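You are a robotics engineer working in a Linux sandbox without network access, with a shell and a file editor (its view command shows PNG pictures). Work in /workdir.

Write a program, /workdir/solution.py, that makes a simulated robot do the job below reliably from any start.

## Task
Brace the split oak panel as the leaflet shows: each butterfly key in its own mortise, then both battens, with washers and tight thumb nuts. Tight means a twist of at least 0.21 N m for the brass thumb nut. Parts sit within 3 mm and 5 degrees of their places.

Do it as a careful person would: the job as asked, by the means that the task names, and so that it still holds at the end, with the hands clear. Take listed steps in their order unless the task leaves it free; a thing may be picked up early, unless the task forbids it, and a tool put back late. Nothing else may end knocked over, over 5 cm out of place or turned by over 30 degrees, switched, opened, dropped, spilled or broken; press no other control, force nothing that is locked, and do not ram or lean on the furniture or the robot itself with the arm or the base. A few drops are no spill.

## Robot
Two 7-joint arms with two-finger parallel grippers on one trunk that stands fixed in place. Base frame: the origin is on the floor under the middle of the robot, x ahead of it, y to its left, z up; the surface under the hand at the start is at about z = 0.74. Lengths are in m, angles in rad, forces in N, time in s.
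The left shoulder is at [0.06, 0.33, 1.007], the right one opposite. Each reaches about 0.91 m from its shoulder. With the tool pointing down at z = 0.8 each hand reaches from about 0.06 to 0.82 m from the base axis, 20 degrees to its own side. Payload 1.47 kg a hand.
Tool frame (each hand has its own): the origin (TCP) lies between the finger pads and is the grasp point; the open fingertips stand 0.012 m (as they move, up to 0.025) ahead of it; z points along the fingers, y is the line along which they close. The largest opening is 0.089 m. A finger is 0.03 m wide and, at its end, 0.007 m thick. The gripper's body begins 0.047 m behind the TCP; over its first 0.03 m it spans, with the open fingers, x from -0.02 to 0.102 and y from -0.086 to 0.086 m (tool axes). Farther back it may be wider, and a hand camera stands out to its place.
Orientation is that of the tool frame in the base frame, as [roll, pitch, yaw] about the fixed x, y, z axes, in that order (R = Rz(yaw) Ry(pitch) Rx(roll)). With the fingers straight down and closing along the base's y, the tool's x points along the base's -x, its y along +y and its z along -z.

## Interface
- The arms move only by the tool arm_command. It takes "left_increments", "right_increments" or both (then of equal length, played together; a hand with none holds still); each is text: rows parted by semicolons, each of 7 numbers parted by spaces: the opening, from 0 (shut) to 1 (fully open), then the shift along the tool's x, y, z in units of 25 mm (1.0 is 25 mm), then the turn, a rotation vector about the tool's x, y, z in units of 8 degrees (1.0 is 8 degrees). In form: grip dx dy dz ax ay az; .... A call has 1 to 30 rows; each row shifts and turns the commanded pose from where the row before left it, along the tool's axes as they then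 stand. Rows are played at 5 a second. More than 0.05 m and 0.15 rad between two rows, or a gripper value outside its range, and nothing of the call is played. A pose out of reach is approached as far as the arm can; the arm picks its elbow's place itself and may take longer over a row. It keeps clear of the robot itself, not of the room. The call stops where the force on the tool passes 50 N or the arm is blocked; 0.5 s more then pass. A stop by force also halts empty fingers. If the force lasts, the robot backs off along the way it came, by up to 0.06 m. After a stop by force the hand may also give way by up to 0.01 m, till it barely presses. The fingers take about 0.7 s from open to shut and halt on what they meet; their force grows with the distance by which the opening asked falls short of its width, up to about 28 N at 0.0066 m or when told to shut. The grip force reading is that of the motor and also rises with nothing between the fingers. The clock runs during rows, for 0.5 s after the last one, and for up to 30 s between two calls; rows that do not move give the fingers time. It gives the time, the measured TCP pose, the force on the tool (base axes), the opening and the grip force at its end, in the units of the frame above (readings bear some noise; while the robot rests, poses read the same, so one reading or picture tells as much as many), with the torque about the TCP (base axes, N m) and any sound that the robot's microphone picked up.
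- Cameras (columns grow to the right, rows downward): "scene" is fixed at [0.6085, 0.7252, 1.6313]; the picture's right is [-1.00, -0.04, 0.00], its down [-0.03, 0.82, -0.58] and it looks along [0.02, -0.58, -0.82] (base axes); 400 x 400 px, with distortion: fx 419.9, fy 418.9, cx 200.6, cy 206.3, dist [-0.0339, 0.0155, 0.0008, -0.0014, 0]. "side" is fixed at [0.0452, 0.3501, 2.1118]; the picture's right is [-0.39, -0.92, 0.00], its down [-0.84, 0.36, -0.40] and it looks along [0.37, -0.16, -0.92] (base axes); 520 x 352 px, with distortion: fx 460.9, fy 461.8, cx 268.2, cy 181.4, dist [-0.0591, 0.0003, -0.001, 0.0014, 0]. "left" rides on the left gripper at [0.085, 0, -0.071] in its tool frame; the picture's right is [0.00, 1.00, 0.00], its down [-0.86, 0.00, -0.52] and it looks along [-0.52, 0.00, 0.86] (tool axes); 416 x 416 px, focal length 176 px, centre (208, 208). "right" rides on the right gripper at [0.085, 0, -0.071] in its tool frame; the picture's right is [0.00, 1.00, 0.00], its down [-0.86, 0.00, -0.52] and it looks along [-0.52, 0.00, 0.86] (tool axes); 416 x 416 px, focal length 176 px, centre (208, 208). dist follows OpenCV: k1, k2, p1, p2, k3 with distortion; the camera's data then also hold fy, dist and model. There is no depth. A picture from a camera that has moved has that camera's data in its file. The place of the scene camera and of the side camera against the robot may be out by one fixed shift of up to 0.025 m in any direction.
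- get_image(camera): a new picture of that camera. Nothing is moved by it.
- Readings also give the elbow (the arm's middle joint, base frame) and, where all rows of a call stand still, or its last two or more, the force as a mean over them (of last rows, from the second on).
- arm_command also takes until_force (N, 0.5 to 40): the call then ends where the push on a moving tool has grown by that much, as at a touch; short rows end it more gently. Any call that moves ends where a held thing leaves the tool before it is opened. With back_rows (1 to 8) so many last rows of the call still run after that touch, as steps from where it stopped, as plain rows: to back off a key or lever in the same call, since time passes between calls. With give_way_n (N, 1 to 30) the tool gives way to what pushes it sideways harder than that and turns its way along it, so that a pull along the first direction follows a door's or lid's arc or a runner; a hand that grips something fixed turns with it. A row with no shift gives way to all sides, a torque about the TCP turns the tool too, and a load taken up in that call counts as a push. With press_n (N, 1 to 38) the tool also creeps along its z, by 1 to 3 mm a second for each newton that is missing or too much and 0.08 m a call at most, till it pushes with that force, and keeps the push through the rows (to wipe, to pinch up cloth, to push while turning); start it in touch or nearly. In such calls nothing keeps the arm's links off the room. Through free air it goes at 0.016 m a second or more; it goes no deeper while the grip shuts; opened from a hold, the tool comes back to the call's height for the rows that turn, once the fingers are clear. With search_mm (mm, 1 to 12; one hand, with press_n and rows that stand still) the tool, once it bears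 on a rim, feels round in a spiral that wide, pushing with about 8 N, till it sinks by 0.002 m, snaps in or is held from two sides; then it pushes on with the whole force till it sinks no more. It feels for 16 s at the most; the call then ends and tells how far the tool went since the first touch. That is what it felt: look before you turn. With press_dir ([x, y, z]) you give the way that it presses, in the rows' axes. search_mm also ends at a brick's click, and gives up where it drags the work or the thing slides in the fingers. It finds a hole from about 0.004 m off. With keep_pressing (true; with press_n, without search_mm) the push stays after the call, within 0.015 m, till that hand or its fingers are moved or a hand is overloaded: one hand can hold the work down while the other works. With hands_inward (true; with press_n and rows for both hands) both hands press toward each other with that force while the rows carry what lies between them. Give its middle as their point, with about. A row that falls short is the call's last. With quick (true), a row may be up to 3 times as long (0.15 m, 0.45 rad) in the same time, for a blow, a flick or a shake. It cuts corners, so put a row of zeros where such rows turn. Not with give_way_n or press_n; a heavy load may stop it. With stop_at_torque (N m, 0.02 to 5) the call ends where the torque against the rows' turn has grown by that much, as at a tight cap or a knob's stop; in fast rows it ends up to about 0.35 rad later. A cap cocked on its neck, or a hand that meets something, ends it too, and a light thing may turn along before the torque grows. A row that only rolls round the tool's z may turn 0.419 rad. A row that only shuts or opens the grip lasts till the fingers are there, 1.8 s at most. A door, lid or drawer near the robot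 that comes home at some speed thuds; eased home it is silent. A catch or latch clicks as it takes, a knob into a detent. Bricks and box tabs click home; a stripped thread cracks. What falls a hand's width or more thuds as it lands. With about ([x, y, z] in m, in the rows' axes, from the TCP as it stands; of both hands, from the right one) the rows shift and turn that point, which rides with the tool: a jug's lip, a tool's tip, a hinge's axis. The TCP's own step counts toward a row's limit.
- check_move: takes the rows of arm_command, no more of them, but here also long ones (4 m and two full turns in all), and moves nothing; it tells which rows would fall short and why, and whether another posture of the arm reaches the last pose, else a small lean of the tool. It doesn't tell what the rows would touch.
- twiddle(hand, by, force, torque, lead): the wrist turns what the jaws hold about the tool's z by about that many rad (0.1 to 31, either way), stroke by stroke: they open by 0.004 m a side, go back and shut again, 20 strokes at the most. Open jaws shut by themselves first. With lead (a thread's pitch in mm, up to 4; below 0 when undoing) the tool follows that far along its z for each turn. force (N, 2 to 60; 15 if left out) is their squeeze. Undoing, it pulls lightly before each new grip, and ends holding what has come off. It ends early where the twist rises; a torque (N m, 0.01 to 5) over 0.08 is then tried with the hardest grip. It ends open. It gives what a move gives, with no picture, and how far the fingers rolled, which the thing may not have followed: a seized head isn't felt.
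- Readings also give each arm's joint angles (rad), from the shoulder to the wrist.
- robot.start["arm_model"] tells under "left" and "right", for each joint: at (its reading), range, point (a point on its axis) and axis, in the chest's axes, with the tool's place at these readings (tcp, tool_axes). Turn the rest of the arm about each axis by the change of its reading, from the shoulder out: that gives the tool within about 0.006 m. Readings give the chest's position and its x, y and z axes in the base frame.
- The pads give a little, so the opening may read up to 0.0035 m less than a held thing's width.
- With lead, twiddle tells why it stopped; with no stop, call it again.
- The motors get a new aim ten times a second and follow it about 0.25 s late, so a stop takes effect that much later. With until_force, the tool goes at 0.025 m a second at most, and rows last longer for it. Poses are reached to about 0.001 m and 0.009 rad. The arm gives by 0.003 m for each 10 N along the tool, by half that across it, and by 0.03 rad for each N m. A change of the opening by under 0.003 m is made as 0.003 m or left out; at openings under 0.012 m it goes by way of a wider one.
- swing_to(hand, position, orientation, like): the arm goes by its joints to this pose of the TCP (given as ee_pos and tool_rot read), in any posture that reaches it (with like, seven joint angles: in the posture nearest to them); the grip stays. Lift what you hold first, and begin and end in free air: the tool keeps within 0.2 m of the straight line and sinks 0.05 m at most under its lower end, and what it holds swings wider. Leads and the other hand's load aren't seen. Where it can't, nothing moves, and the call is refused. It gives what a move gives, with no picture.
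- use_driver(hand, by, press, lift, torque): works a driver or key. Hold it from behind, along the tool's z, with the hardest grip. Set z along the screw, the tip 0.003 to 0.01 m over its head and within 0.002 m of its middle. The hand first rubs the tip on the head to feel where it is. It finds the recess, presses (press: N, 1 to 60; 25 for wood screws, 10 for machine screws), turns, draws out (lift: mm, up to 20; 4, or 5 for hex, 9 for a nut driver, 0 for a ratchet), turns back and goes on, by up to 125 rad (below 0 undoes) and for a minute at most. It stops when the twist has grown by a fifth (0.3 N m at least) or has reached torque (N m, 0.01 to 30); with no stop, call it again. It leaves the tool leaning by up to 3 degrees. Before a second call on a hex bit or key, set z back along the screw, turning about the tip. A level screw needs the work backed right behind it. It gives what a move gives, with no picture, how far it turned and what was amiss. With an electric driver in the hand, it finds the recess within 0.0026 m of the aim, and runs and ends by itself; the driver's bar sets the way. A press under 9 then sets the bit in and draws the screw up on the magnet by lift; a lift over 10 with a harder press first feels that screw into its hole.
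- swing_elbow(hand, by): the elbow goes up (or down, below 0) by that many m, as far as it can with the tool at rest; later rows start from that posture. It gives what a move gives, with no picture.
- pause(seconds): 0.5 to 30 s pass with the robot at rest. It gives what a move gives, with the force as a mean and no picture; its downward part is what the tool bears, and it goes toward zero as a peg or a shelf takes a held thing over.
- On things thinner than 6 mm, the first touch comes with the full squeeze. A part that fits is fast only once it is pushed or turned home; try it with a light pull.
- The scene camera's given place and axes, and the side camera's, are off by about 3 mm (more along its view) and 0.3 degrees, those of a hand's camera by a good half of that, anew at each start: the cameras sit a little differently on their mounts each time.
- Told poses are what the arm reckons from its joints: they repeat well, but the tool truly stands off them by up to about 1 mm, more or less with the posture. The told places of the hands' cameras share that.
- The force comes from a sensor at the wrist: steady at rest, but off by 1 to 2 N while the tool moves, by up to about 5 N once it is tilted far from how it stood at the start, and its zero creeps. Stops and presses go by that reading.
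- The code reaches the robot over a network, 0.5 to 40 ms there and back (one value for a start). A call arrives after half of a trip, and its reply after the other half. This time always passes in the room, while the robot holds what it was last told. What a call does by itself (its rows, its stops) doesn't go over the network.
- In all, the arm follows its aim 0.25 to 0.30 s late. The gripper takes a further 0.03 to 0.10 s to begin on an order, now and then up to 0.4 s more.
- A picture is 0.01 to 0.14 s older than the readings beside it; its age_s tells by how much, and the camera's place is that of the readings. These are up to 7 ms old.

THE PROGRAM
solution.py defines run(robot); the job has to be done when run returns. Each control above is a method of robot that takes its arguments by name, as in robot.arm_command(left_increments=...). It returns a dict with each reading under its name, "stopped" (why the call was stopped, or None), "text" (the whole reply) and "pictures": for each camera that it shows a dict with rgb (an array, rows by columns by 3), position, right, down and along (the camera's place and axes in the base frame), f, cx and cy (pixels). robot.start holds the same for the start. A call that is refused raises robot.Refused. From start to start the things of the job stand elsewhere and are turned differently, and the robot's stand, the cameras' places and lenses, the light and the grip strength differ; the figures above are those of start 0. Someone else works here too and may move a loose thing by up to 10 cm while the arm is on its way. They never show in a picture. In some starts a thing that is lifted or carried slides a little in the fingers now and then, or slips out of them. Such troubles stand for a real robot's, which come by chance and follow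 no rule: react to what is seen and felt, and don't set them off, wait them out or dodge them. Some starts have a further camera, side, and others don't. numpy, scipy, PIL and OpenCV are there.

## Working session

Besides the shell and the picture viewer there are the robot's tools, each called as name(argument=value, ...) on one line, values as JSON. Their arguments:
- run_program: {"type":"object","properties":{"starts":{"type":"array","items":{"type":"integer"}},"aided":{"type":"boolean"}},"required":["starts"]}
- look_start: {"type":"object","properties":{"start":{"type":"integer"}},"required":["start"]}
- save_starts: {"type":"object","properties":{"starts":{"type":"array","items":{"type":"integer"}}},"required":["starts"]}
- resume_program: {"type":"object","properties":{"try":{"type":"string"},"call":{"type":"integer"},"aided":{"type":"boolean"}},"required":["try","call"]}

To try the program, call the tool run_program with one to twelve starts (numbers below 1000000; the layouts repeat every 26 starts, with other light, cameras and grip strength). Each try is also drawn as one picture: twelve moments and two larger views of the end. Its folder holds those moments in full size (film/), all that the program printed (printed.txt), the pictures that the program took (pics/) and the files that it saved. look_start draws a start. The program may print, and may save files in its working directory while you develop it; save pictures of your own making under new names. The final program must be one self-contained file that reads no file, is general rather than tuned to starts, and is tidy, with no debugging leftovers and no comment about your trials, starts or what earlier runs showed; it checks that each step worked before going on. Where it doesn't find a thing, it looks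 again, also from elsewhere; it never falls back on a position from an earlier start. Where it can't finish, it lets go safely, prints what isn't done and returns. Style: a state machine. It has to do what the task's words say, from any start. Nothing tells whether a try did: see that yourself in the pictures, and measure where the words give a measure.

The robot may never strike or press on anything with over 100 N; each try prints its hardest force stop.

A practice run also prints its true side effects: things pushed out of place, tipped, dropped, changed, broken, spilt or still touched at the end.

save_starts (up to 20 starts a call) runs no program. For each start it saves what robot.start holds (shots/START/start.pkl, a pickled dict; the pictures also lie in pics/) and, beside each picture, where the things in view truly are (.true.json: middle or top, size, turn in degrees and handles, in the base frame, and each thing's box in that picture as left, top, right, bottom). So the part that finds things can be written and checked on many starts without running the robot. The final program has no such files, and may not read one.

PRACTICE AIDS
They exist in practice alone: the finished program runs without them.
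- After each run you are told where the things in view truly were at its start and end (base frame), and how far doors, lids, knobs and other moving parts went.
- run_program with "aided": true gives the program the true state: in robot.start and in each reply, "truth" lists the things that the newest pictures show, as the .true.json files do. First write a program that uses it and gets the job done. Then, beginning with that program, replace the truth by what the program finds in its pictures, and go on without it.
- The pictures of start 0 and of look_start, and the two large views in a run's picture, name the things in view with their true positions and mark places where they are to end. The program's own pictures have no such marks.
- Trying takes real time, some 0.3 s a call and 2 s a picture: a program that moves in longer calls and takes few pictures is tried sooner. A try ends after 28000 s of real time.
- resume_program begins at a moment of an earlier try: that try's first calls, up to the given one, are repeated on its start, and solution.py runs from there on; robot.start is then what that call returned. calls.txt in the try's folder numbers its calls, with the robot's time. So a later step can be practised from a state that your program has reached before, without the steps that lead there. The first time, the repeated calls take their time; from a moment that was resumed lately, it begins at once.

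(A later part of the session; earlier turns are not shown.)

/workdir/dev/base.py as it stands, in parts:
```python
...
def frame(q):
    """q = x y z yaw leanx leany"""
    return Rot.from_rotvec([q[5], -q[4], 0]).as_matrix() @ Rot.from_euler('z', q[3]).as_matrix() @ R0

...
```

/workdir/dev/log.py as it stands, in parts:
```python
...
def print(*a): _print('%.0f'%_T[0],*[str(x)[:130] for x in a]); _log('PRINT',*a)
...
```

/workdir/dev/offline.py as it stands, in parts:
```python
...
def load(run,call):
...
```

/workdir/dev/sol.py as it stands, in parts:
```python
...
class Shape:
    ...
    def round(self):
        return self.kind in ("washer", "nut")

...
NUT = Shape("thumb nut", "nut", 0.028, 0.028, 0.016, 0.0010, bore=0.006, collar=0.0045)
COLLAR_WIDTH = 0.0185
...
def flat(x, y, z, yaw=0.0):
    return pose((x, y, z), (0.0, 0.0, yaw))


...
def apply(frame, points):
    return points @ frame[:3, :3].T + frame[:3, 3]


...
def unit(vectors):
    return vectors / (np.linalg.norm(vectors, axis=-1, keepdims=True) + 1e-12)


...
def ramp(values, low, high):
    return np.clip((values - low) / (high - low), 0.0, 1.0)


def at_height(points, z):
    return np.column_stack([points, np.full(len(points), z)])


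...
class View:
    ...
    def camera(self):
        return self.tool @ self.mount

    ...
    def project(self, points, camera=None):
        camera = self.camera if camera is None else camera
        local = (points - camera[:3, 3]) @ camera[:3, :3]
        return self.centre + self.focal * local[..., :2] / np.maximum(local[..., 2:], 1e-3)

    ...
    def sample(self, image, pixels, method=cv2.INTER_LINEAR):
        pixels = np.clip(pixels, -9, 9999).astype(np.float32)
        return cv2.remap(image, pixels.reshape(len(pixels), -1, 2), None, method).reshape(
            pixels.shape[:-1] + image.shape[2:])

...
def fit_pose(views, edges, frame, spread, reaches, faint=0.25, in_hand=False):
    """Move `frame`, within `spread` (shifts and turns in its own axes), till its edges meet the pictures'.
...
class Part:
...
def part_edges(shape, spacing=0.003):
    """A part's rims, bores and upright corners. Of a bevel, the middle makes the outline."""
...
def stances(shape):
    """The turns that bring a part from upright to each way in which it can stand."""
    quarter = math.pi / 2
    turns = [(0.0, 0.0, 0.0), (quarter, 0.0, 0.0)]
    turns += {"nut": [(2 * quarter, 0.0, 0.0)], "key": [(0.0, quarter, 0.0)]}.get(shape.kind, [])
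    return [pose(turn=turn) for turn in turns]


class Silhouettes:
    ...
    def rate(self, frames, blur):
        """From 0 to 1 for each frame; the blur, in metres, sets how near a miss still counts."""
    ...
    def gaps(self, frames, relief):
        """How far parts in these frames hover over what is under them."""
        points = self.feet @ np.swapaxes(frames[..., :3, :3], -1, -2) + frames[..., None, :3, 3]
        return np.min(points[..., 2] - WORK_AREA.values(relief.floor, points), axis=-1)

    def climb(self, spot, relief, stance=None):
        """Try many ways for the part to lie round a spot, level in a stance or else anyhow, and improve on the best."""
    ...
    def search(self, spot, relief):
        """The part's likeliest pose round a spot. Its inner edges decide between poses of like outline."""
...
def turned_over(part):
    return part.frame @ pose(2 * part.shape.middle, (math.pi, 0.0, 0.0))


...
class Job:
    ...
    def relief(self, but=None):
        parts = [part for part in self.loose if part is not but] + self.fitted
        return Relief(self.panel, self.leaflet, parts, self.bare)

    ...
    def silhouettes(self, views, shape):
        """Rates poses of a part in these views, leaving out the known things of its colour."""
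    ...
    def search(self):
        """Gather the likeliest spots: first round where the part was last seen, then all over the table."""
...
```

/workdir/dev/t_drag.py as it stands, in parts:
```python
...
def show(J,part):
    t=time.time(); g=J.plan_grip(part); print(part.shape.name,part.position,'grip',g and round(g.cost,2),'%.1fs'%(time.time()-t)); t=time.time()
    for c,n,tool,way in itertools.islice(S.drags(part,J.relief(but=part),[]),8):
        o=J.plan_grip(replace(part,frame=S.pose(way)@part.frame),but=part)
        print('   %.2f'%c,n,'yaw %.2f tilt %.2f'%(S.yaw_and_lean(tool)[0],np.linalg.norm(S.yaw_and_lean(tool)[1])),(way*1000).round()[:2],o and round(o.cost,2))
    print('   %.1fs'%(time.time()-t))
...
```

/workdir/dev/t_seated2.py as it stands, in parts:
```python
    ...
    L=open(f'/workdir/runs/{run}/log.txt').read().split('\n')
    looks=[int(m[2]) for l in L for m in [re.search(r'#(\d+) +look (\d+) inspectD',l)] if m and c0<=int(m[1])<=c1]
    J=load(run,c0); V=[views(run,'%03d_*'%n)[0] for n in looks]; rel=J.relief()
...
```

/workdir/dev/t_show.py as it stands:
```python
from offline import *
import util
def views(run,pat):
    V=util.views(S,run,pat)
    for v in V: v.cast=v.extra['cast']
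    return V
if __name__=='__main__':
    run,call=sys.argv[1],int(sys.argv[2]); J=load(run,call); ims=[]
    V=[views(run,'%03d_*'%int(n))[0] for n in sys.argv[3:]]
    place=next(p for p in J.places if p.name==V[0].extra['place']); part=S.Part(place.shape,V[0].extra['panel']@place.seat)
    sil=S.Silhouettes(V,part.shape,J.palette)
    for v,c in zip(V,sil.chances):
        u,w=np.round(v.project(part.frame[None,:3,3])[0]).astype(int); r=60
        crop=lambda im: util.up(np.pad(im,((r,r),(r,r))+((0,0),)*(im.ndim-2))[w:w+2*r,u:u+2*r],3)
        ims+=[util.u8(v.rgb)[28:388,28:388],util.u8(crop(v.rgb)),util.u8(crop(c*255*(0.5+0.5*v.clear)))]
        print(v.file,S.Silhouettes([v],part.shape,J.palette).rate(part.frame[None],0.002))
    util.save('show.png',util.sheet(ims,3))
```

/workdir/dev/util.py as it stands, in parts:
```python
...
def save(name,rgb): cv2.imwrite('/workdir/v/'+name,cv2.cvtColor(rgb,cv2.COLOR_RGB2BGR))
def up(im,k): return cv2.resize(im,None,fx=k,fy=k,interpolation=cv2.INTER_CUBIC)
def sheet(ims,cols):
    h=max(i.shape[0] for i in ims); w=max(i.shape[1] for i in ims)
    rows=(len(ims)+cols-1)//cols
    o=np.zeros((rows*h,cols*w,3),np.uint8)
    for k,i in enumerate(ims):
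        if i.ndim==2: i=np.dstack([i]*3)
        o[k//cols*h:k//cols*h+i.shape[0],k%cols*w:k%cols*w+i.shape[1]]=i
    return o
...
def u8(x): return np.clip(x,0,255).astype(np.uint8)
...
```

```bash
cd /workdir/dev; ls ../runs/031_start161/ | grep -E "^(v_0[6-9]|s_03)" | tr '\n' ' '; grep -n "look" ../runs/031_start161/log.txt | awk '$2>500 && $2<550' ; cat util.py
```

```text
s_0310_choose.pkl.gz s_0334_choose.pkl.gz s_0343_recover.pkl.gz s_0345_choose.pkl.gz s_0359_choose.pkl.gz s_0375_thread.pkl.gz s_0380_recover.pkl.gz s_0382_choose.pkl.gz v_060_r_pickD.pkl v_061_r_pick.pkl v_062_r_fit.pkl v_063_r_fit.pkl v_064_r_check.pkl v_065_r_checkD.pkl v_066_l_pickD.pkl v_067_l_pick.pkl v_068_l_fit.pkl v_069_l_fit.pkl v_070_l_check.pkl v_071_l_checkD.pkl v_072_l_pickD.pkl v_073_l_pick.pkl v_074_l_fit.pkl v_075_l_fit.pkl v_076_l_check.pkl v_077_l_checkD.pkl v_078_l_pickD.pkl v_079_l_pick.pkl v_080_l_fit.pkl v_081_l_fit.pkl v_082_l_check.pkl v_083_l_checkD.pkl v_084_l_pickD.pkl v_085_l_pick.pkl v_086_l_searchD.pkl v_087_l_searchD.pkl v_088_l_inspectD.pkl v_089_l_inspectD.pkl v_090_l_inspectD.pkl v_091_l_inspectD.pkl v_092_l_inspectD.pkl v_093_l_fit.pkl v_094_l_fit.pkl v_095_r_searchD.pkl v_096_r_searchD.pkl v_097_r_inspectD.pkl v_098_r_inspectD.pkl v_099_r_inspectD.pkl 374: 504.8 #347   look 86 searchD
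375: 506.8 #349   look 87 searchD
380: 508.8 #351   look 88 inspectD
381: 513.4 #353   look 89 inspectD
382: 517.0 #355   look 90 inspectD
383: 520.6 #357   look 91 inspectD
384: 524.2 #359   look 92 inspectD
394: 544.0 #366   look 93 fit
398: 545.0 #368   look 94 fit
import pickle, json, numpy as np, cv2
def start(n): return pickle.load(open(f'/workdir/shots/{n}/start.pkl','rb'))
def truth(n):
    out={}
    import glob
    for f in glob.glob(f'/workdir/shots/{n}/pics/*.true.json'):
        for t in json.load(open(f))['things']:
            out[(t['name'],tuple(t['centre']))]=t
    return list(out.values())
def save(name,rgb): cv2.imwrite('/workdir/v/'+name,cv2.cvtColor(rgb,cv2.COLOR_RGB2BGR))
def up(im,k): return cv2.resize(im,None,fx=k,fy=k,interpolation=cv2.INTER_CUBIC)
def sheet(ims,cols):
    h=max(i.shape[0] for i in ims); w=max(i.shape[1] for i in ims)
    rows=(len(ims)+cols-1)//cols
    o=np.zeros((rows*h,cols*w,3),np.uint8)
    for k,i in enumerate(ims):
        if i.ndim==2: i=np.dstack([i]*3)
        o[k//cols*h:k//cols*h+i.shape[0],k%cols*w:k%cols*w+i.shape[1]]=i
    return o
import glob
def pics(run,pat='*'):
    return [pickle.load(open(f,'rb')) for f in sorted(glob.glob(f'/workdir/runs/{run}*/pic_{pat}.pkl'))]
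def proj(p,X):
    d=np.asarray(X,float)-p['position']
    z=d@p['along']; x=d@p['right']/z; y=d@p['down']/z
    if 'dist' in p:
        k1,k2,p1,p2,k3=p['dist']; r2=x*x+y*y; k=1+k1*r2+k2*r2*r2+k3*r2**3
        x,y=x*k+2*p1*x*y+p2*(r2+2*x*x), y*k+p1*(r2+2*y*y)+2*p2*x*y
    return np.stack([p['cx']-.5+p['f']*x,p['cy']-.5+p.get('fy',p['f'])*y],-1)
def ortho(p,x0,x1,y0,y1,z,res):
    xs=np.arange(x0,x1,res); ys=np.arange(y0,y1,res)
    X=np.stack(np.meshgrid(xs,ys,[z],indexing='ij'),-1)[:,:,0]
    uv=proj(p,X).astype(np.float32)
    return cv2.remap(p['rgb'],uv[...,0],uv[...,1],cv2.INTER_CUBIC)
def mkview(S,p,h=None,L=None):
    L=L or p['last']; h=h or p.get('cam','left')
    T=np.eye(4); T[:3,:3]=S.Rotation.from_euler('xyz',L[h+'_tool_rot']).as_matrix(); T[:3,3]=L[h+'_ee_pos']
    return S.View(p,T,L[h+'_grip_width'])
PANEL={0:(.614,.125),1:(.564,.075),3:(.564,.175),10:(.564,.175),12:(.564,.175),6:(.564,.225),11:(.564,.225),13:(.564,.225),4:(.564,.025),5:(.564,.025),7:(.564,.025),14:(.564,.025),25:(.564,.025)}
def panel_xy(n): return PANEL.get(n%26,(.564,.125))
def views(S,run,pat='*'):
    out=[]
    for f in sorted(glob.glob(f'/workdir/runs/{run}/v_{pat}.pkl')):
        p=pickle.load(open(f,'rb'))
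        v=S.View(dict(rgb=cv2.imdecode(p['png'],1),f=p['f'],cx=p['cx'],cy=p['cy']),p['tool'],p['opening'],p['mount'])
        v.hand=p['hand']; v.t=p['t']; v.truth=p['truth']; v.file=f.split('/')[-1]; v.extra=p
        out.append(v)
    return out
def u8(x): return np.clip(x,0,255).astype(np.uint8)
def tparts(S,n):
    import math
    names={'extra large butterfly key':S.KEYS[0],'medium butterfly key':S.KEYS[1],'large butterfly key':S.KEYS[2],'small butterfly key':S.KEYS[3],'pale batten':S.BATTEN,'thick white washer':S.WASHER,'brass thumb nut':S.NUT}
    out=[]
    for t in (truth(n%26) if isinstance(n,int) else n):
        if t['name'] in names:
            c=t['centre']; sh=names[t['name']]
            if any(s is sh and np.hypot(*(f[:2,3]-c[:2]))<.004 for s,f in out): continue
            out.append((sh,S.flat(c[0],c[1],c[2]-sh.height/2,math.radians(t['yaw']+90))))
    return out
```

```bash
cd /workdir/dev; cat > t_nutcrop.py <<'E'
from t_show import *
import sys
run=sys.argv[1]; at=np.array([float(x) for x in sys.argv[2].split(',')])
ims=[]
for n in sys.argv[3:]:
    v=views(run,'%03d_*'%int(n))[0]
    u,w=np.round(v.project(at[None])[0]).astype(int); r=32
    ims.append(util.u8(util.up(np.pad(v.rgb,((r,r),(r,r),(0,0)))[w:w+2*r,u:u+2*r],4)))
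util.save('show.png',util.sheet(ims,5))
E
python3 t_nutcrop.py 031_start161 .5793,.3912,.748 88 89 90 91 92; cp ../v/show.png ../v/show1.png; python3 t_nutcrop.py 031_start161 .4952,-.0593,.803 97 98 99 100 101; python3 -c "
import cv2,numpy as np
a=cv2.imread('/workdir/v/show1.png');b=cv2.imread('/workdir/v/show.png');cv2.imwrite('/workdir/v/show.png',np.vstack([a,b]))"
```

```text
(no output)
```

View /workdir/v/show.png

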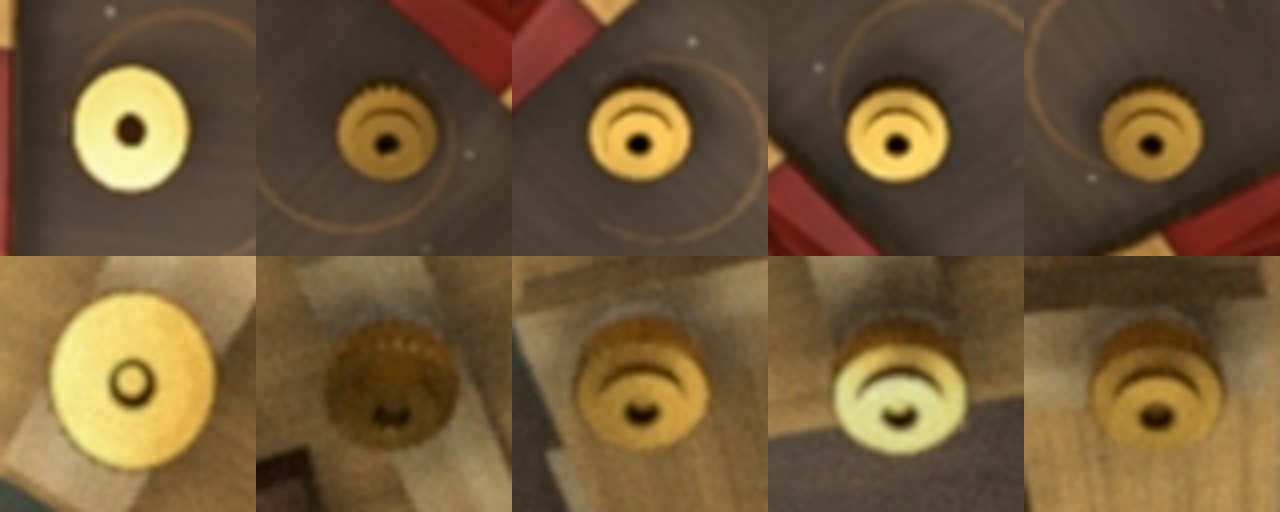

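```bash
cd /workdir/dev; cat > t_flip.py <<'E'
from t_show import *
import sys, math
from sol import *
def detail(J,V,spot):
    sil=J.silhouettes(V,NUT); relief=J.relief(); shape=NUT
    guesses = [sil.climb(spot, relief, stance) for stance in stances(shape)] + [sil.climb(spot, relief)]
    guesses.append(Part(shape, turned_over(guesses[-1]), guesses[-1].score))
    for guess in guesses:
        level = guess not in guesses[-2:]
        turns = 0.002 + 0.1 * (np.abs(guess.frame[2, :3]) if level else np.ones(3))
        fit = fit_pose(V, part_edges(shape), guess.frame, (0.002, 0.002, 0.002, *turns), (4, 3, 2))
        score = sil.rate(fit.frame[None], 0.0012)[0]
        gap=sil.gaps(fit.frame, relief)
        adrift = ramp(abs(gap), 0.002, 0.005)
        p=Part(shape,fit.frame)
        print('level %d tilt %3.0f guess %.2f match %.2f seen %.2f score %.2f gap %.1f total %.3f'%(level,np.degrees(p.tilt),guess.score,fit.match,fit.seen,score,gap*1000,fit.match + 0.5 * score + 0.07 * level - 0.15 * adrift), apply(p.frame,NUT.middle)*1000)
if __name__=='__main__':
    J=load('031_start161',345)
    detail(J,[views('031_start161','%03d_*'%n)[0] for n in range(88,93)],np.array([.579,.391]))
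    J=load('031_start161',382)
    detail(J,[views('031_start161','%03d_*'%n)[0] for n in range(97,102)],np.array([.495,-.059]))
E
python3 t_flip.py; grep -H "found thumb nut" ../runs/0*/log.txt | sed 's#../runs/##; s#/log.txt##' | awk '{print $1,$2,$3,$7,$8,$9,$10,$11,$12,$14,$15,$16}' | awk '{print $1}' | sort | uniq -c | wc -l; grep -H "found thumb nut" ../runs/0[23]*/log.txt | sed 's#../runs/##; s#/log.txt##' | cut -c1-130 | head -70
```

```text
level 1 tilt   0 guess 0.74 match 0.76 seen 0.21 score 0.79 gap -2.5 total 1.200 [579.268 391.19  745.519]
level 1 tilt  90 guess 0.40 match 0.33 seen 0.21 score 0.41 gap -0.8 total 0.610 [579.26  394.08  753.168]
level 1 tilt 180 guess 0.74 match 0.74 seen 0.27 score 0.78 gap 2.5 total 1.180 [579.261 391.2   749.986]
level 0 tilt 154 guess 0.81 match 0.51 seen 0.28 score 0.80 gap -1.6 total 0.911 [580.303 391.295 750.85 ]
level 0 tilt  23 guess 0.81 match 0.60 seen 0.23 score 0.73 gap -1.8 total 0.968 [578.238 391.07  748.59 ]
level 1 tilt   0 guess 0.67 match 0.71 seen 0.23 score 0.83 gap -15.8 total 1.044 [495.15  -59.146 801.201]
level 1 tilt  90 guess 0.45 match 0.42 seen 0.18 score 0.42 gap 0.4 total 0.702 [499.337 -61.085 811.382]
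level 1 tilt 180 guess 0.80 match 0.75 seen 0.28 score 0.81 gap 8.7 total 1.076 [495.073 -59.315 805.2  ]
level 0 tilt 177 guess 0.85 match 0.70 seen 0.28 score 0.82 gap 4.4 total 0.988 [495.161 -59.343 805.347]
level 0 tilt   7 guess 0.85 match 0.66 seen 0.23 score 0.85 gap -4.2 total 0.973 [495.187 -58.803 801.374]
88
021_start114: 926.9 #610   found thumb nut [277.9 101.4 748. ] tilt 0 yaw 135 sc 0.62 truth []
027_start119: 889.8 #533   found thumb nut [735.5 266.  748. ] tilt 0 yaw -12 sc 0.67 truth []
027_start119: 937.7 #561   found thumb nut [686.7 178.6 745.9] tilt 0 yaw -170 sc 0.48 truth []
027_start119:1020.6 #611   found thumb nut [496.6  39.2 803.3] tilt 180 yaw 69 sc 0.61 truth []
027_start119:1063.9 #630   found thumb nut [331.3  78.8 748. ] tilt 0 yaw -6 sc 0.66 truth []
027_start123:1117.4 #700   found thumb nut [373.  214.1 748. ] tilt 180 yaw -145 sc 0.66 truth []
027_start123:1161.9 #720   found thumb nut [362.  243.9 748. ] tilt 0 yaw 148 sc 0.64 truth []
027_start126: 661.5 #444   found thumb nut [668.7 364.7 748. ] tilt 0 yaw 64 sc 0.65 truth []
028_start130:1052.5 #667   found thumb nut [612.1 -60.7 750.3] tilt 39 yaw 82 sc 0.45 truth []
028_start130:1107.1 #691   found thumb nut [357.2  75.7 748. ] tilt 180 yaw 141 sc 0.60 truth []
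028_start130:1149.5 #711   found thumb nut [353.5  59.7 748. ] tilt 0 yaw 112 sc 0.68 truth []
028_start131: 556.1 #379   found thumb nut [745.5 503.3 749.5] tilt 79 yaw -177 sc 0.18 truth []
028_start131: 556.1 #379   found thumb nut [747.1 464.5 754. ] tilt 90 yaw 179 sc 0.18 truth []
028_start131: 583.8 #391   found thumb nut [ 563.6 -337.3  748. ] tilt 0 yaw -112 sc 0.45 truth []
028_start131: 773.2 #497   found thumb nut [495.1  -9.4 803.6] tilt 0 yaw 0 sc 0.30 truth []
028_start131: 944.9 #592   found thumb nut [495.9 -10.3 803.6] tilt 0 yaw -13 sc 0.28 truth []
028_start131:1116.3 #684   found thumb nut [495.4  -9.7 803.2] tilt 0 yaw 53 sc 0.30 truth []
028_start131:1281.6 #774   found thumb nut [494.6 -10.2 803.2] tilt 0 yaw 9 sc 0.31 truth []
028_start131:1451.8 #868   found thumb nut [495.  -10.1 803.5] tilt 0 yaw 31 sc 0.31 truth []
028_start131:1626.7 #966   found thumb nut [494.9  -9.9 803.3] tilt 0 yaw -7 sc 0.34 truth []
028_start131:1796.4 #1061   found thumb nut [495.4  -9.7 803.1] tilt 0 yaw -23 sc 0.31 truth []
028_start131:1966.2 #1154   found thumb nut [495.2  -9.8 803.6] tilt 0 yaw -9 sc 0.29 truth []
028_start131:2137.6 #1249   found thumb nut [494.8  -9.6 803.8] tilt 0 yaw 21 sc 0.29 truth []
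028_start131:2300.3 #1342   found thumb nut [496.2  -9.9 803.5] tilt 0 yaw -5 sc 0.27 truth []
028_start131:2472.2 #1437   found thumb nut [495.4  -9.4 803.4] tilt 0 yaw 14 sc 0.29 truth []
028_start131:2643.5 #1531   found thumb nut [495.1 -10.2 803.2] tilt 0 yaw -56 sc 0.31 truth []
028_start131:2809.9 #1624   found thumb nut [495.5  -9.1 803.1] tilt 0 yaw 71 sc 0.31 truth []
028_start131:2978.2 #1716   found thumb nut [495.4 -10.1 803.3] tilt 0 yaw 134 sc 0.34 truth []
028_start131:3150.2 #1809   found thumb nut [495.6  -9.3 803.3] tilt 0 yaw -69 sc 0.32 truth []
028_start131:3321.8 #1901   found thumb nut [495.9  -9.1 803. ] tilt 9 yaw 150 sc 0.36 truth []
028_start131:3493.1 #1997   found thumb nut [495.6 -10.7 803.7] tilt 0 yaw -21 sc 0.32 truth []
028_start131:3669.7 #2096   found thumb nut [494.5  -9.8 803.7] tilt 0 yaw 31 sc 0.31 truth []
028_start131:3840.6 #2190   found thumb nut [495.5 -10.9 803.3] tilt 0 yaw 17 sc 0.31 truth []
028_start131:4011.5 #2285   found thumb nut [495.5  -9.3 803.6] tilt 0 yaw 45 sc 0.29 truth []
028_start131:4182.6 #2380   found thumb nut [494.6 -10.2 803.6] tilt 0 yaw 33 sc 0.28 truth []
028_start131:4353.6 #2477   found thumb nut [494.8  -9.4 803.6] tilt 0 yaw 30 sc 0.30 truth []
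028_start131:4515.6 #2571   found thumb nut [494.8 -10.2 803.6] tilt 0 yaw 6 sc 0.28 truth []
028_start131:4675.7 #2663   found thumb nut [495.2  -8.9 803.2] tilt 0 yaw -4 sc 0.29 truth []
028_start132: 702.0 #440   found thumb nut [ 570.4 -109.   748. ] tilt 0 yaw 137 sc 0.57 truth []
028_start137: 888.7 #576   found thumb nut [702.1 -70.3 748. ] tilt 180 yaw -1 sc 0.59 truth []
028_start137: 943.4 #600   found thumb nut [278.1  55.3 748. ] tilt 0 yaw -142 sc 0.64 truth []
028_start138: 682.0 #434   found thumb nut [316.5 206.  748. ] tilt 180 yaw 131 sc 0.66 truth []
028_start138: 726.4 #454   found thumb nut [328.5 121.  748. ] tilt 0 yaw -38 sc 0.69 truth []
028_start138:1102.1 #677   found thumb nut [308.5  15.  752.8] tilt 55 yaw 41 sc 0.50 truth []
028_start138:1149.6 #699   found thumb nut [361.2  39.5 748. ] tilt 0 yaw 1 sc 0.64 truth []
030_start142: 581.5 #379   found thumb nut [584.4 398.6 748. ] tilt 0 yaw 160 sc 0.59 truth []
030_start145: 993.5 #634   found thumb nut [585.3 364.8 748. ] tilt 180 yaw -74 sc 0.52 truth []
030_start145:1039.4 #657   found thumb nut [360.  264.8 748. ] tilt 0 yaw 18 sc 0.63 truth []
030_start151: 855.5 #544   found thumb nut [626.7 135.9 777.8] tilt 0 yaw 53 sc 0.56 truth []
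030_start151:1226.3 #772   found thumb nut [714.7 -55.4 748. ] tilt 0 yaw -140 sc 0.62 truth []
030_start151:1278.5 #796   found thumb nut [360.1  60.9 748. ] tilt 0 yaw 180 sc 0.63 truth []
031_start156: 495.6 #345   found thumb nut [710.8 401.9 748. ] tilt 0 yaw 50 sc 0.64 truth []
031_start157: 582.6 #375   found thumb nut [450.8 301.7 751.3] tilt 0 yaw 3 sc 0.57 truth []
031_start161: 524.2 #359   found thumb nut [579.3 391.2 748. ] tilt 0 yaw 121 sc 0.62 truth []
031_start161: 591.7 #401   found thumb nut [495.2 -59.3 801.2] tilt 0 yaw -162 sc 0.67 truth []
031_start161: 641.5 #430   found thumb nut [495.5 -59.3 801.2] tilt 0 yaw -94 sc 0.63 truth []
031_start161: 691.5 #460   found thumb nut [495.2 -58.6 801.1] tilt 0 yaw -26 sc 0.63 truth []
031_start161: 741.6 #490   found thumb nut [495.9 -58.7 801.1] tilt 0 yaw -49 sc 0.63 truth []
031_start161: 791.1 #519   found thumb nut [495.4 -58.6 801.2] tilt 0 yaw 136 sc 0.63 truth []
031_start161: 842.3 #548   found thumb nut [495.2 -58.8 801.1] tilt 0 yaw 153 sc 0.65 truth []
031_start161: 891.7 #577   found thumb nut [495.  -58.4 801.1] tilt 0 yaw -137 sc 0.65 truth []
031_start161: 942.4 #607   found thumb nut [495.5 -58.5 801.1] tilt 0 yaw -37 sc 0.66 truth []
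031_start161: 993.0 #636   found thumb nut [495.1 -58.5 801.3] tilt 0 yaw 44 sc 0.63 truth []
031_start161:1043.9 #666   found thumb nut [495.7 -58.4 801.4] tilt 0 yaw -98 sc 0.62 truth []
031_start161:1093.8 #695   found thumb nut [495.5 -58.4 800.9] tilt 0 yaw 122 sc 0.68 truth []
```

```bash
cd /workdir/dev; cat > t_collar.py <<'E'
from t_show import *
import sys, math, re, os, pickle
from sol import *
def cases():
    for f in sorted(glob.glob('/workdir/runs/0*/log.txt')):
        run=f.split('/')[3]; looks=[]; n=0
        for l in open(f):
            if ' INSPECT' in l: looks=[]
            m=re.search(r'look (\d+) inspectD',l)
            if m: looks.append(int(m[1]))
            m=re.search(r'found thumb nut \[\s*([-\d.]+)\s+([-\d.]+)\s+([-\d.]+)\s*\] tilt (\d+) yaw (-?\d+) sc ([\d.]+)',l)
            if m and float(m[6])>0.4 and int(m[4]) in (0,180) and len(looks)>2:
                n+=1
                if n<=4: yield run,list(looks),np.array([float(m[i]) for i in (1,2,3)])/1000,int(m[4])
def cue(view,top):
    """top: frame on the upper face of the head"""
    eye=apply(np.linalg.inv(top),view.camera[:3,3])
    ang=math.atan2(eye[1],eye[0])+np.linspace(-0.8,0.8,9)
    ring=np.column_stack([np.cos(ang),np.sin(ang)])
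    best=-9
    for dz in (-0.002,-0.001,0,0.001,0.002):
        pts=np.array([apply(top,at_height(ring*r,z+dz)) for r,z in ((0.0118,0.0),(COLLAR_WIDTH/2,NUT.collar/2),(0.0062,NUT.collar))])
        a,w,b=view.sample(view.tint[...,0],view.project(pts))
        best=max(best,np.median(np.minimum(a,b)-w))
    return best,unit(eye)[2]
if __name__=='__main__':
    ims=[]
    for k,(run,looks,c,tilt) in enumerate(cases()):
        try: V=[views(run,'%03d_*'%n)[0] for n in looks]
        except Exception as e: continue
        top=flat(*c[:2],c[2]+(0.008 if tilt==0 else 0.0035))
        r=[cue(v,top) for v in V]
        print(len(ims),run,looks[0],(c*1000).round(),tilt,' '.join('%5.2f(%.2f)'%x for x in r))
        v=V[2]; u,w=np.round(v.project(c[None])[0]).astype(int); R=22
        im=util.u8(util.up(np.pad(v.rgb,((R,R),(R,R),(0,0)))[w:w+2*R,u:u+2*R],2.5)).copy()
        cv2.putText(im,'%d:%d'%(len(ims),tilt),(2,12),0,0.45,(255,255,255),1); ims.append(im)
    util.save('show.png',util.sheet(ims,12))
E
python3 t_collar.py
```

```text
0 017_start1 113 [ 381. -140.  748.] 0  0.00(0.98) -0.09(0.88) -0.07(0.89) -0.09(0.89) -0.08(0.88)
1 017_start1 120 [471. -89. 778.] 0 -0.01(1.00) -0.05(0.85) -0.11(0.84) -0.10(0.84) -0.11(0.84)
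2 017_start1 127 [477. -88. 778.] 0 -0.01(1.00) -0.04(0.85) -0.12(0.84) -0.11(0.84) -0.08(0.84)
3 017_start1 140 [357. 122. 748.] 180  0.23(0.98)  0.57(0.90)  0.76(0.89)  0.67(0.89)  0.63(0.89)
4 017_start4 124 [542.  -7. 792.] 0  0.03(1.00) -0.20(0.83) -0.33(0.80) -0.47(0.79) -0.12(0.81)
5 017_start4 163 [658. 222. 748.] 180  0.02(1.00)  0.39(0.89)  0.66(0.89)  0.69(0.89)  0.40(0.89)
6 017_start4 168 [398. 121. 748.] 0  0.02(0.99) -0.02(0.90)  0.02(0.92) -0.06(0.87) -0.05(0.84)
7 017_start9 133 [305. -91. 748.] 180  0.12(0.99)  0.49(0.90)  0.61(0.89)  0.58(0.89)  0.63(0.90)
8 017_start9 140 [308. -92. 748.] 180  0.09(0.99)  0.46(0.90)  0.64(0.90)  0.60(0.90)  0.62(0.89)
9 017_start9 150 [325. -17. 748.] 0 -0.01(1.00) -0.03(0.89) -0.04(0.90) -0.03(0.89) -0.06(0.88)
10 019_start26 112 [359.  83. 748.] 0 -0.00(1.00) -0.05(0.89) -0.08(0.88) -0.07(0.88) -0.05(0.89)
11 019_start29 127 [294. -61. 748.] 0 -0.00(0.99)  0.02(0.89)  0.04(0.89)  0.00(0.89)  0.02(0.89)
12 019_start33 93 [721. -28. 748.] 0 -0.03(1.00) -0.06(0.82) -0.02(0.94) -0.02(0.94) -0.13(0.82)
13 019_start36 104 [496. 259. 804.] 0  0.01(1.00) -0.07(0.78) -0.23(0.76) -0.09(0.78) -0.06(0.82)
14 019_start36 113 [496. 259. 804.] 0  0.00(1.00) -0.08(0.82) -0.05(0.78) -0.21(0.76) -0.11(0.78)
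15 019_start36 122 [496. 259. 804.] 0  0.00(1.00) -0.10(0.79) -0.21(0.76) -0.08(0.78) -0.08(0.82)
16 019_start36 131 [496. 260. 804.] 0  0.00(1.00) -0.04(0.78) -0.15(0.76) -0.05(0.79) -0.08(0.81)
17 019_start37 114 [361. 241. 748.] 0 -0.06(0.91) -0.07(0.89) -0.06(0.89) -0.07(0.89) -0.06(0.89)
18 021_start114 95 [278. 101. 748.] 0 -0.04(0.91) -0.04(0.89) -0.05(0.88) -0.08(0.89) -0.04(0.89)
19 027_start119 127 [736. 266. 748.] 0 -0.01(1.00)  0.03(0.89) -0.03(0.91) -0.01(0.89) -0.01(0.89)
20 027_start119 134 [687. 179. 746.] 0  0.02(1.00)  0.34(0.89)  0.08(0.89)  0.35(0.89)  0.40(0.89)
21 027_start119 145 [497.  39. 803.] 180 -0.01(1.00)  0.39(0.79)  1.09(0.80)  1.62(0.81)  1.06(0.81)
22 027_start119 150 [331.  79. 748.] 0  0.04(0.98) -0.07(0.84) -0.13(0.86)  0.03(0.93) -0.02(0.92)
23 027_start123 104 [373. 214. 748.] 180  0.14(0.99)  0.53(0.90)  0.56(0.90)  0.53(0.89)  0.47(0.90)
24 027_start123 109 [362. 244. 748.] 0  0.00(0.97) -0.09(0.85) -0.16(0.84) -0.01(0.91) -0.00(0.93)
25 027_start126 88 [669. 365. 748.] 0 -0.01(1.00) -0.05(0.88) -0.04(0.88) -0.04(0.89) -0.03(0.89)
26 028_start130 102 [357.  76. 748.] 180  0.01(1.00)  0.39(0.90)  0.47(0.90)  0.49(0.89)  0.55(0.89)
27 028_start130 107 [354.  60. 748.] 0  0.01(0.99) -0.07(0.84) -0.06(0.87)  0.00(0.93)  0.02(0.91)
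28 028_start131 100 [ 564. -337.  748.] 0 -0.01(1.00) -0.06(0.90) -0.09(0.90) -0.12(0.88) -0.07(0.89)
29 028_start132 89 [ 570. -109.  748.] 0 -0.01(1.00) -0.09(0.89) -0.09(0.89) -0.08(0.88) -0.07(0.88)
30 028_start137 103 [702. -70. 748.] 180 -0.00(1.00)  0.79(0.83)  0.47(0.94)  0.50(0.94)  0.45(0.83)
31 028_start137 108 [278.  55. 748.] 0  0.02(0.95) -0.06(0.93) -0.04(0.85) -0.15(0.83)  0.00(0.90)
32 028_start138 93 [316. 206. 748.] 180  0.43(0.91)  0.61(0.89)  0.55(0.89)  0.52(0.89)  0.48(0.89)
33 028_start138 98 [328. 121. 748.] 0  0.01(0.98) -0.09(0.84) -0.06(0.85) -0.02(0.92) -0.02(0.92)
34 028_start138 120 [361.  40. 748.] 0 -0.00(1.00) -0.03(0.89) -0.05(0.89) -0.05(0.88) -0.01(0.88)
35 030_start142 92 [584. 399. 748.] 0 -0.01(1.00) -0.06(0.89) -0.07(0.89) -0.06(0.89) -0.05(0.89)
36 030_start145 95 [585. 365. 748.] 180 -0.01(1.00)  0.71(0.89)  0.76(0.88)  0.71(0.89)  0.58(0.91)
37 030_start145 100 [360. 265. 748.] 0 -0.02(0.89) -0.06(0.85) -0.10(0.84)  0.00(0.91) -0.01(0.94)
38 030_start151 110 [627. 136. 778.] 0 -0.02(1.00) -0.08(0.85) -0.10(0.85) -0.11(0.84) -0.08(0.84)
39 030_start151 125 [715. -55. 748.] 0  0.02(1.00) -0.17(0.82)  0.01(0.93)  0.00(0.94)  0.02(0.83)
40 030_start151 130 [360.  61. 748.] 0 -0.00(1.00) -0.04(0.89) -0.08(0.89) -0.10(0.89) -0.10(0.89)
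41 031_start156 85 [711. 402. 748.] 0 -0.01(1.00) -0.07(0.89) -0.01(0.89) -0.03(0.89)  0.02(0.89)
42 031_start157 90 [451. 302. 751.] 0 -0.00(1.00) -0.07(0.88) -0.03(0.89) -0.03(0.88) -0.06(0.88)
43 031_start161 88 [579. 391. 748.] 0 -0.02(1.00)  0.34(0.89)  0.37(0.89)  0.30(0.89)  0.38(0.89)
44 031_start161 97 [495. -59. 801.] 0 -0.02(1.00)  0.20(0.80)  0.63(0.80)  0.54(0.79)  0.58(0.80)
45 031_start161 104 [496. -59. 801.] 0 -0.01(1.00)  0.18(0.80)  0.71(0.79)  0.61(0.79)  0.60(0.79)
46 031_start161 111 [495. -59. 801.] 0 -0.01(1.00)  0.21(0.80)  0.68(0.80)  0.61(0.79)  0.61(0.79)
```

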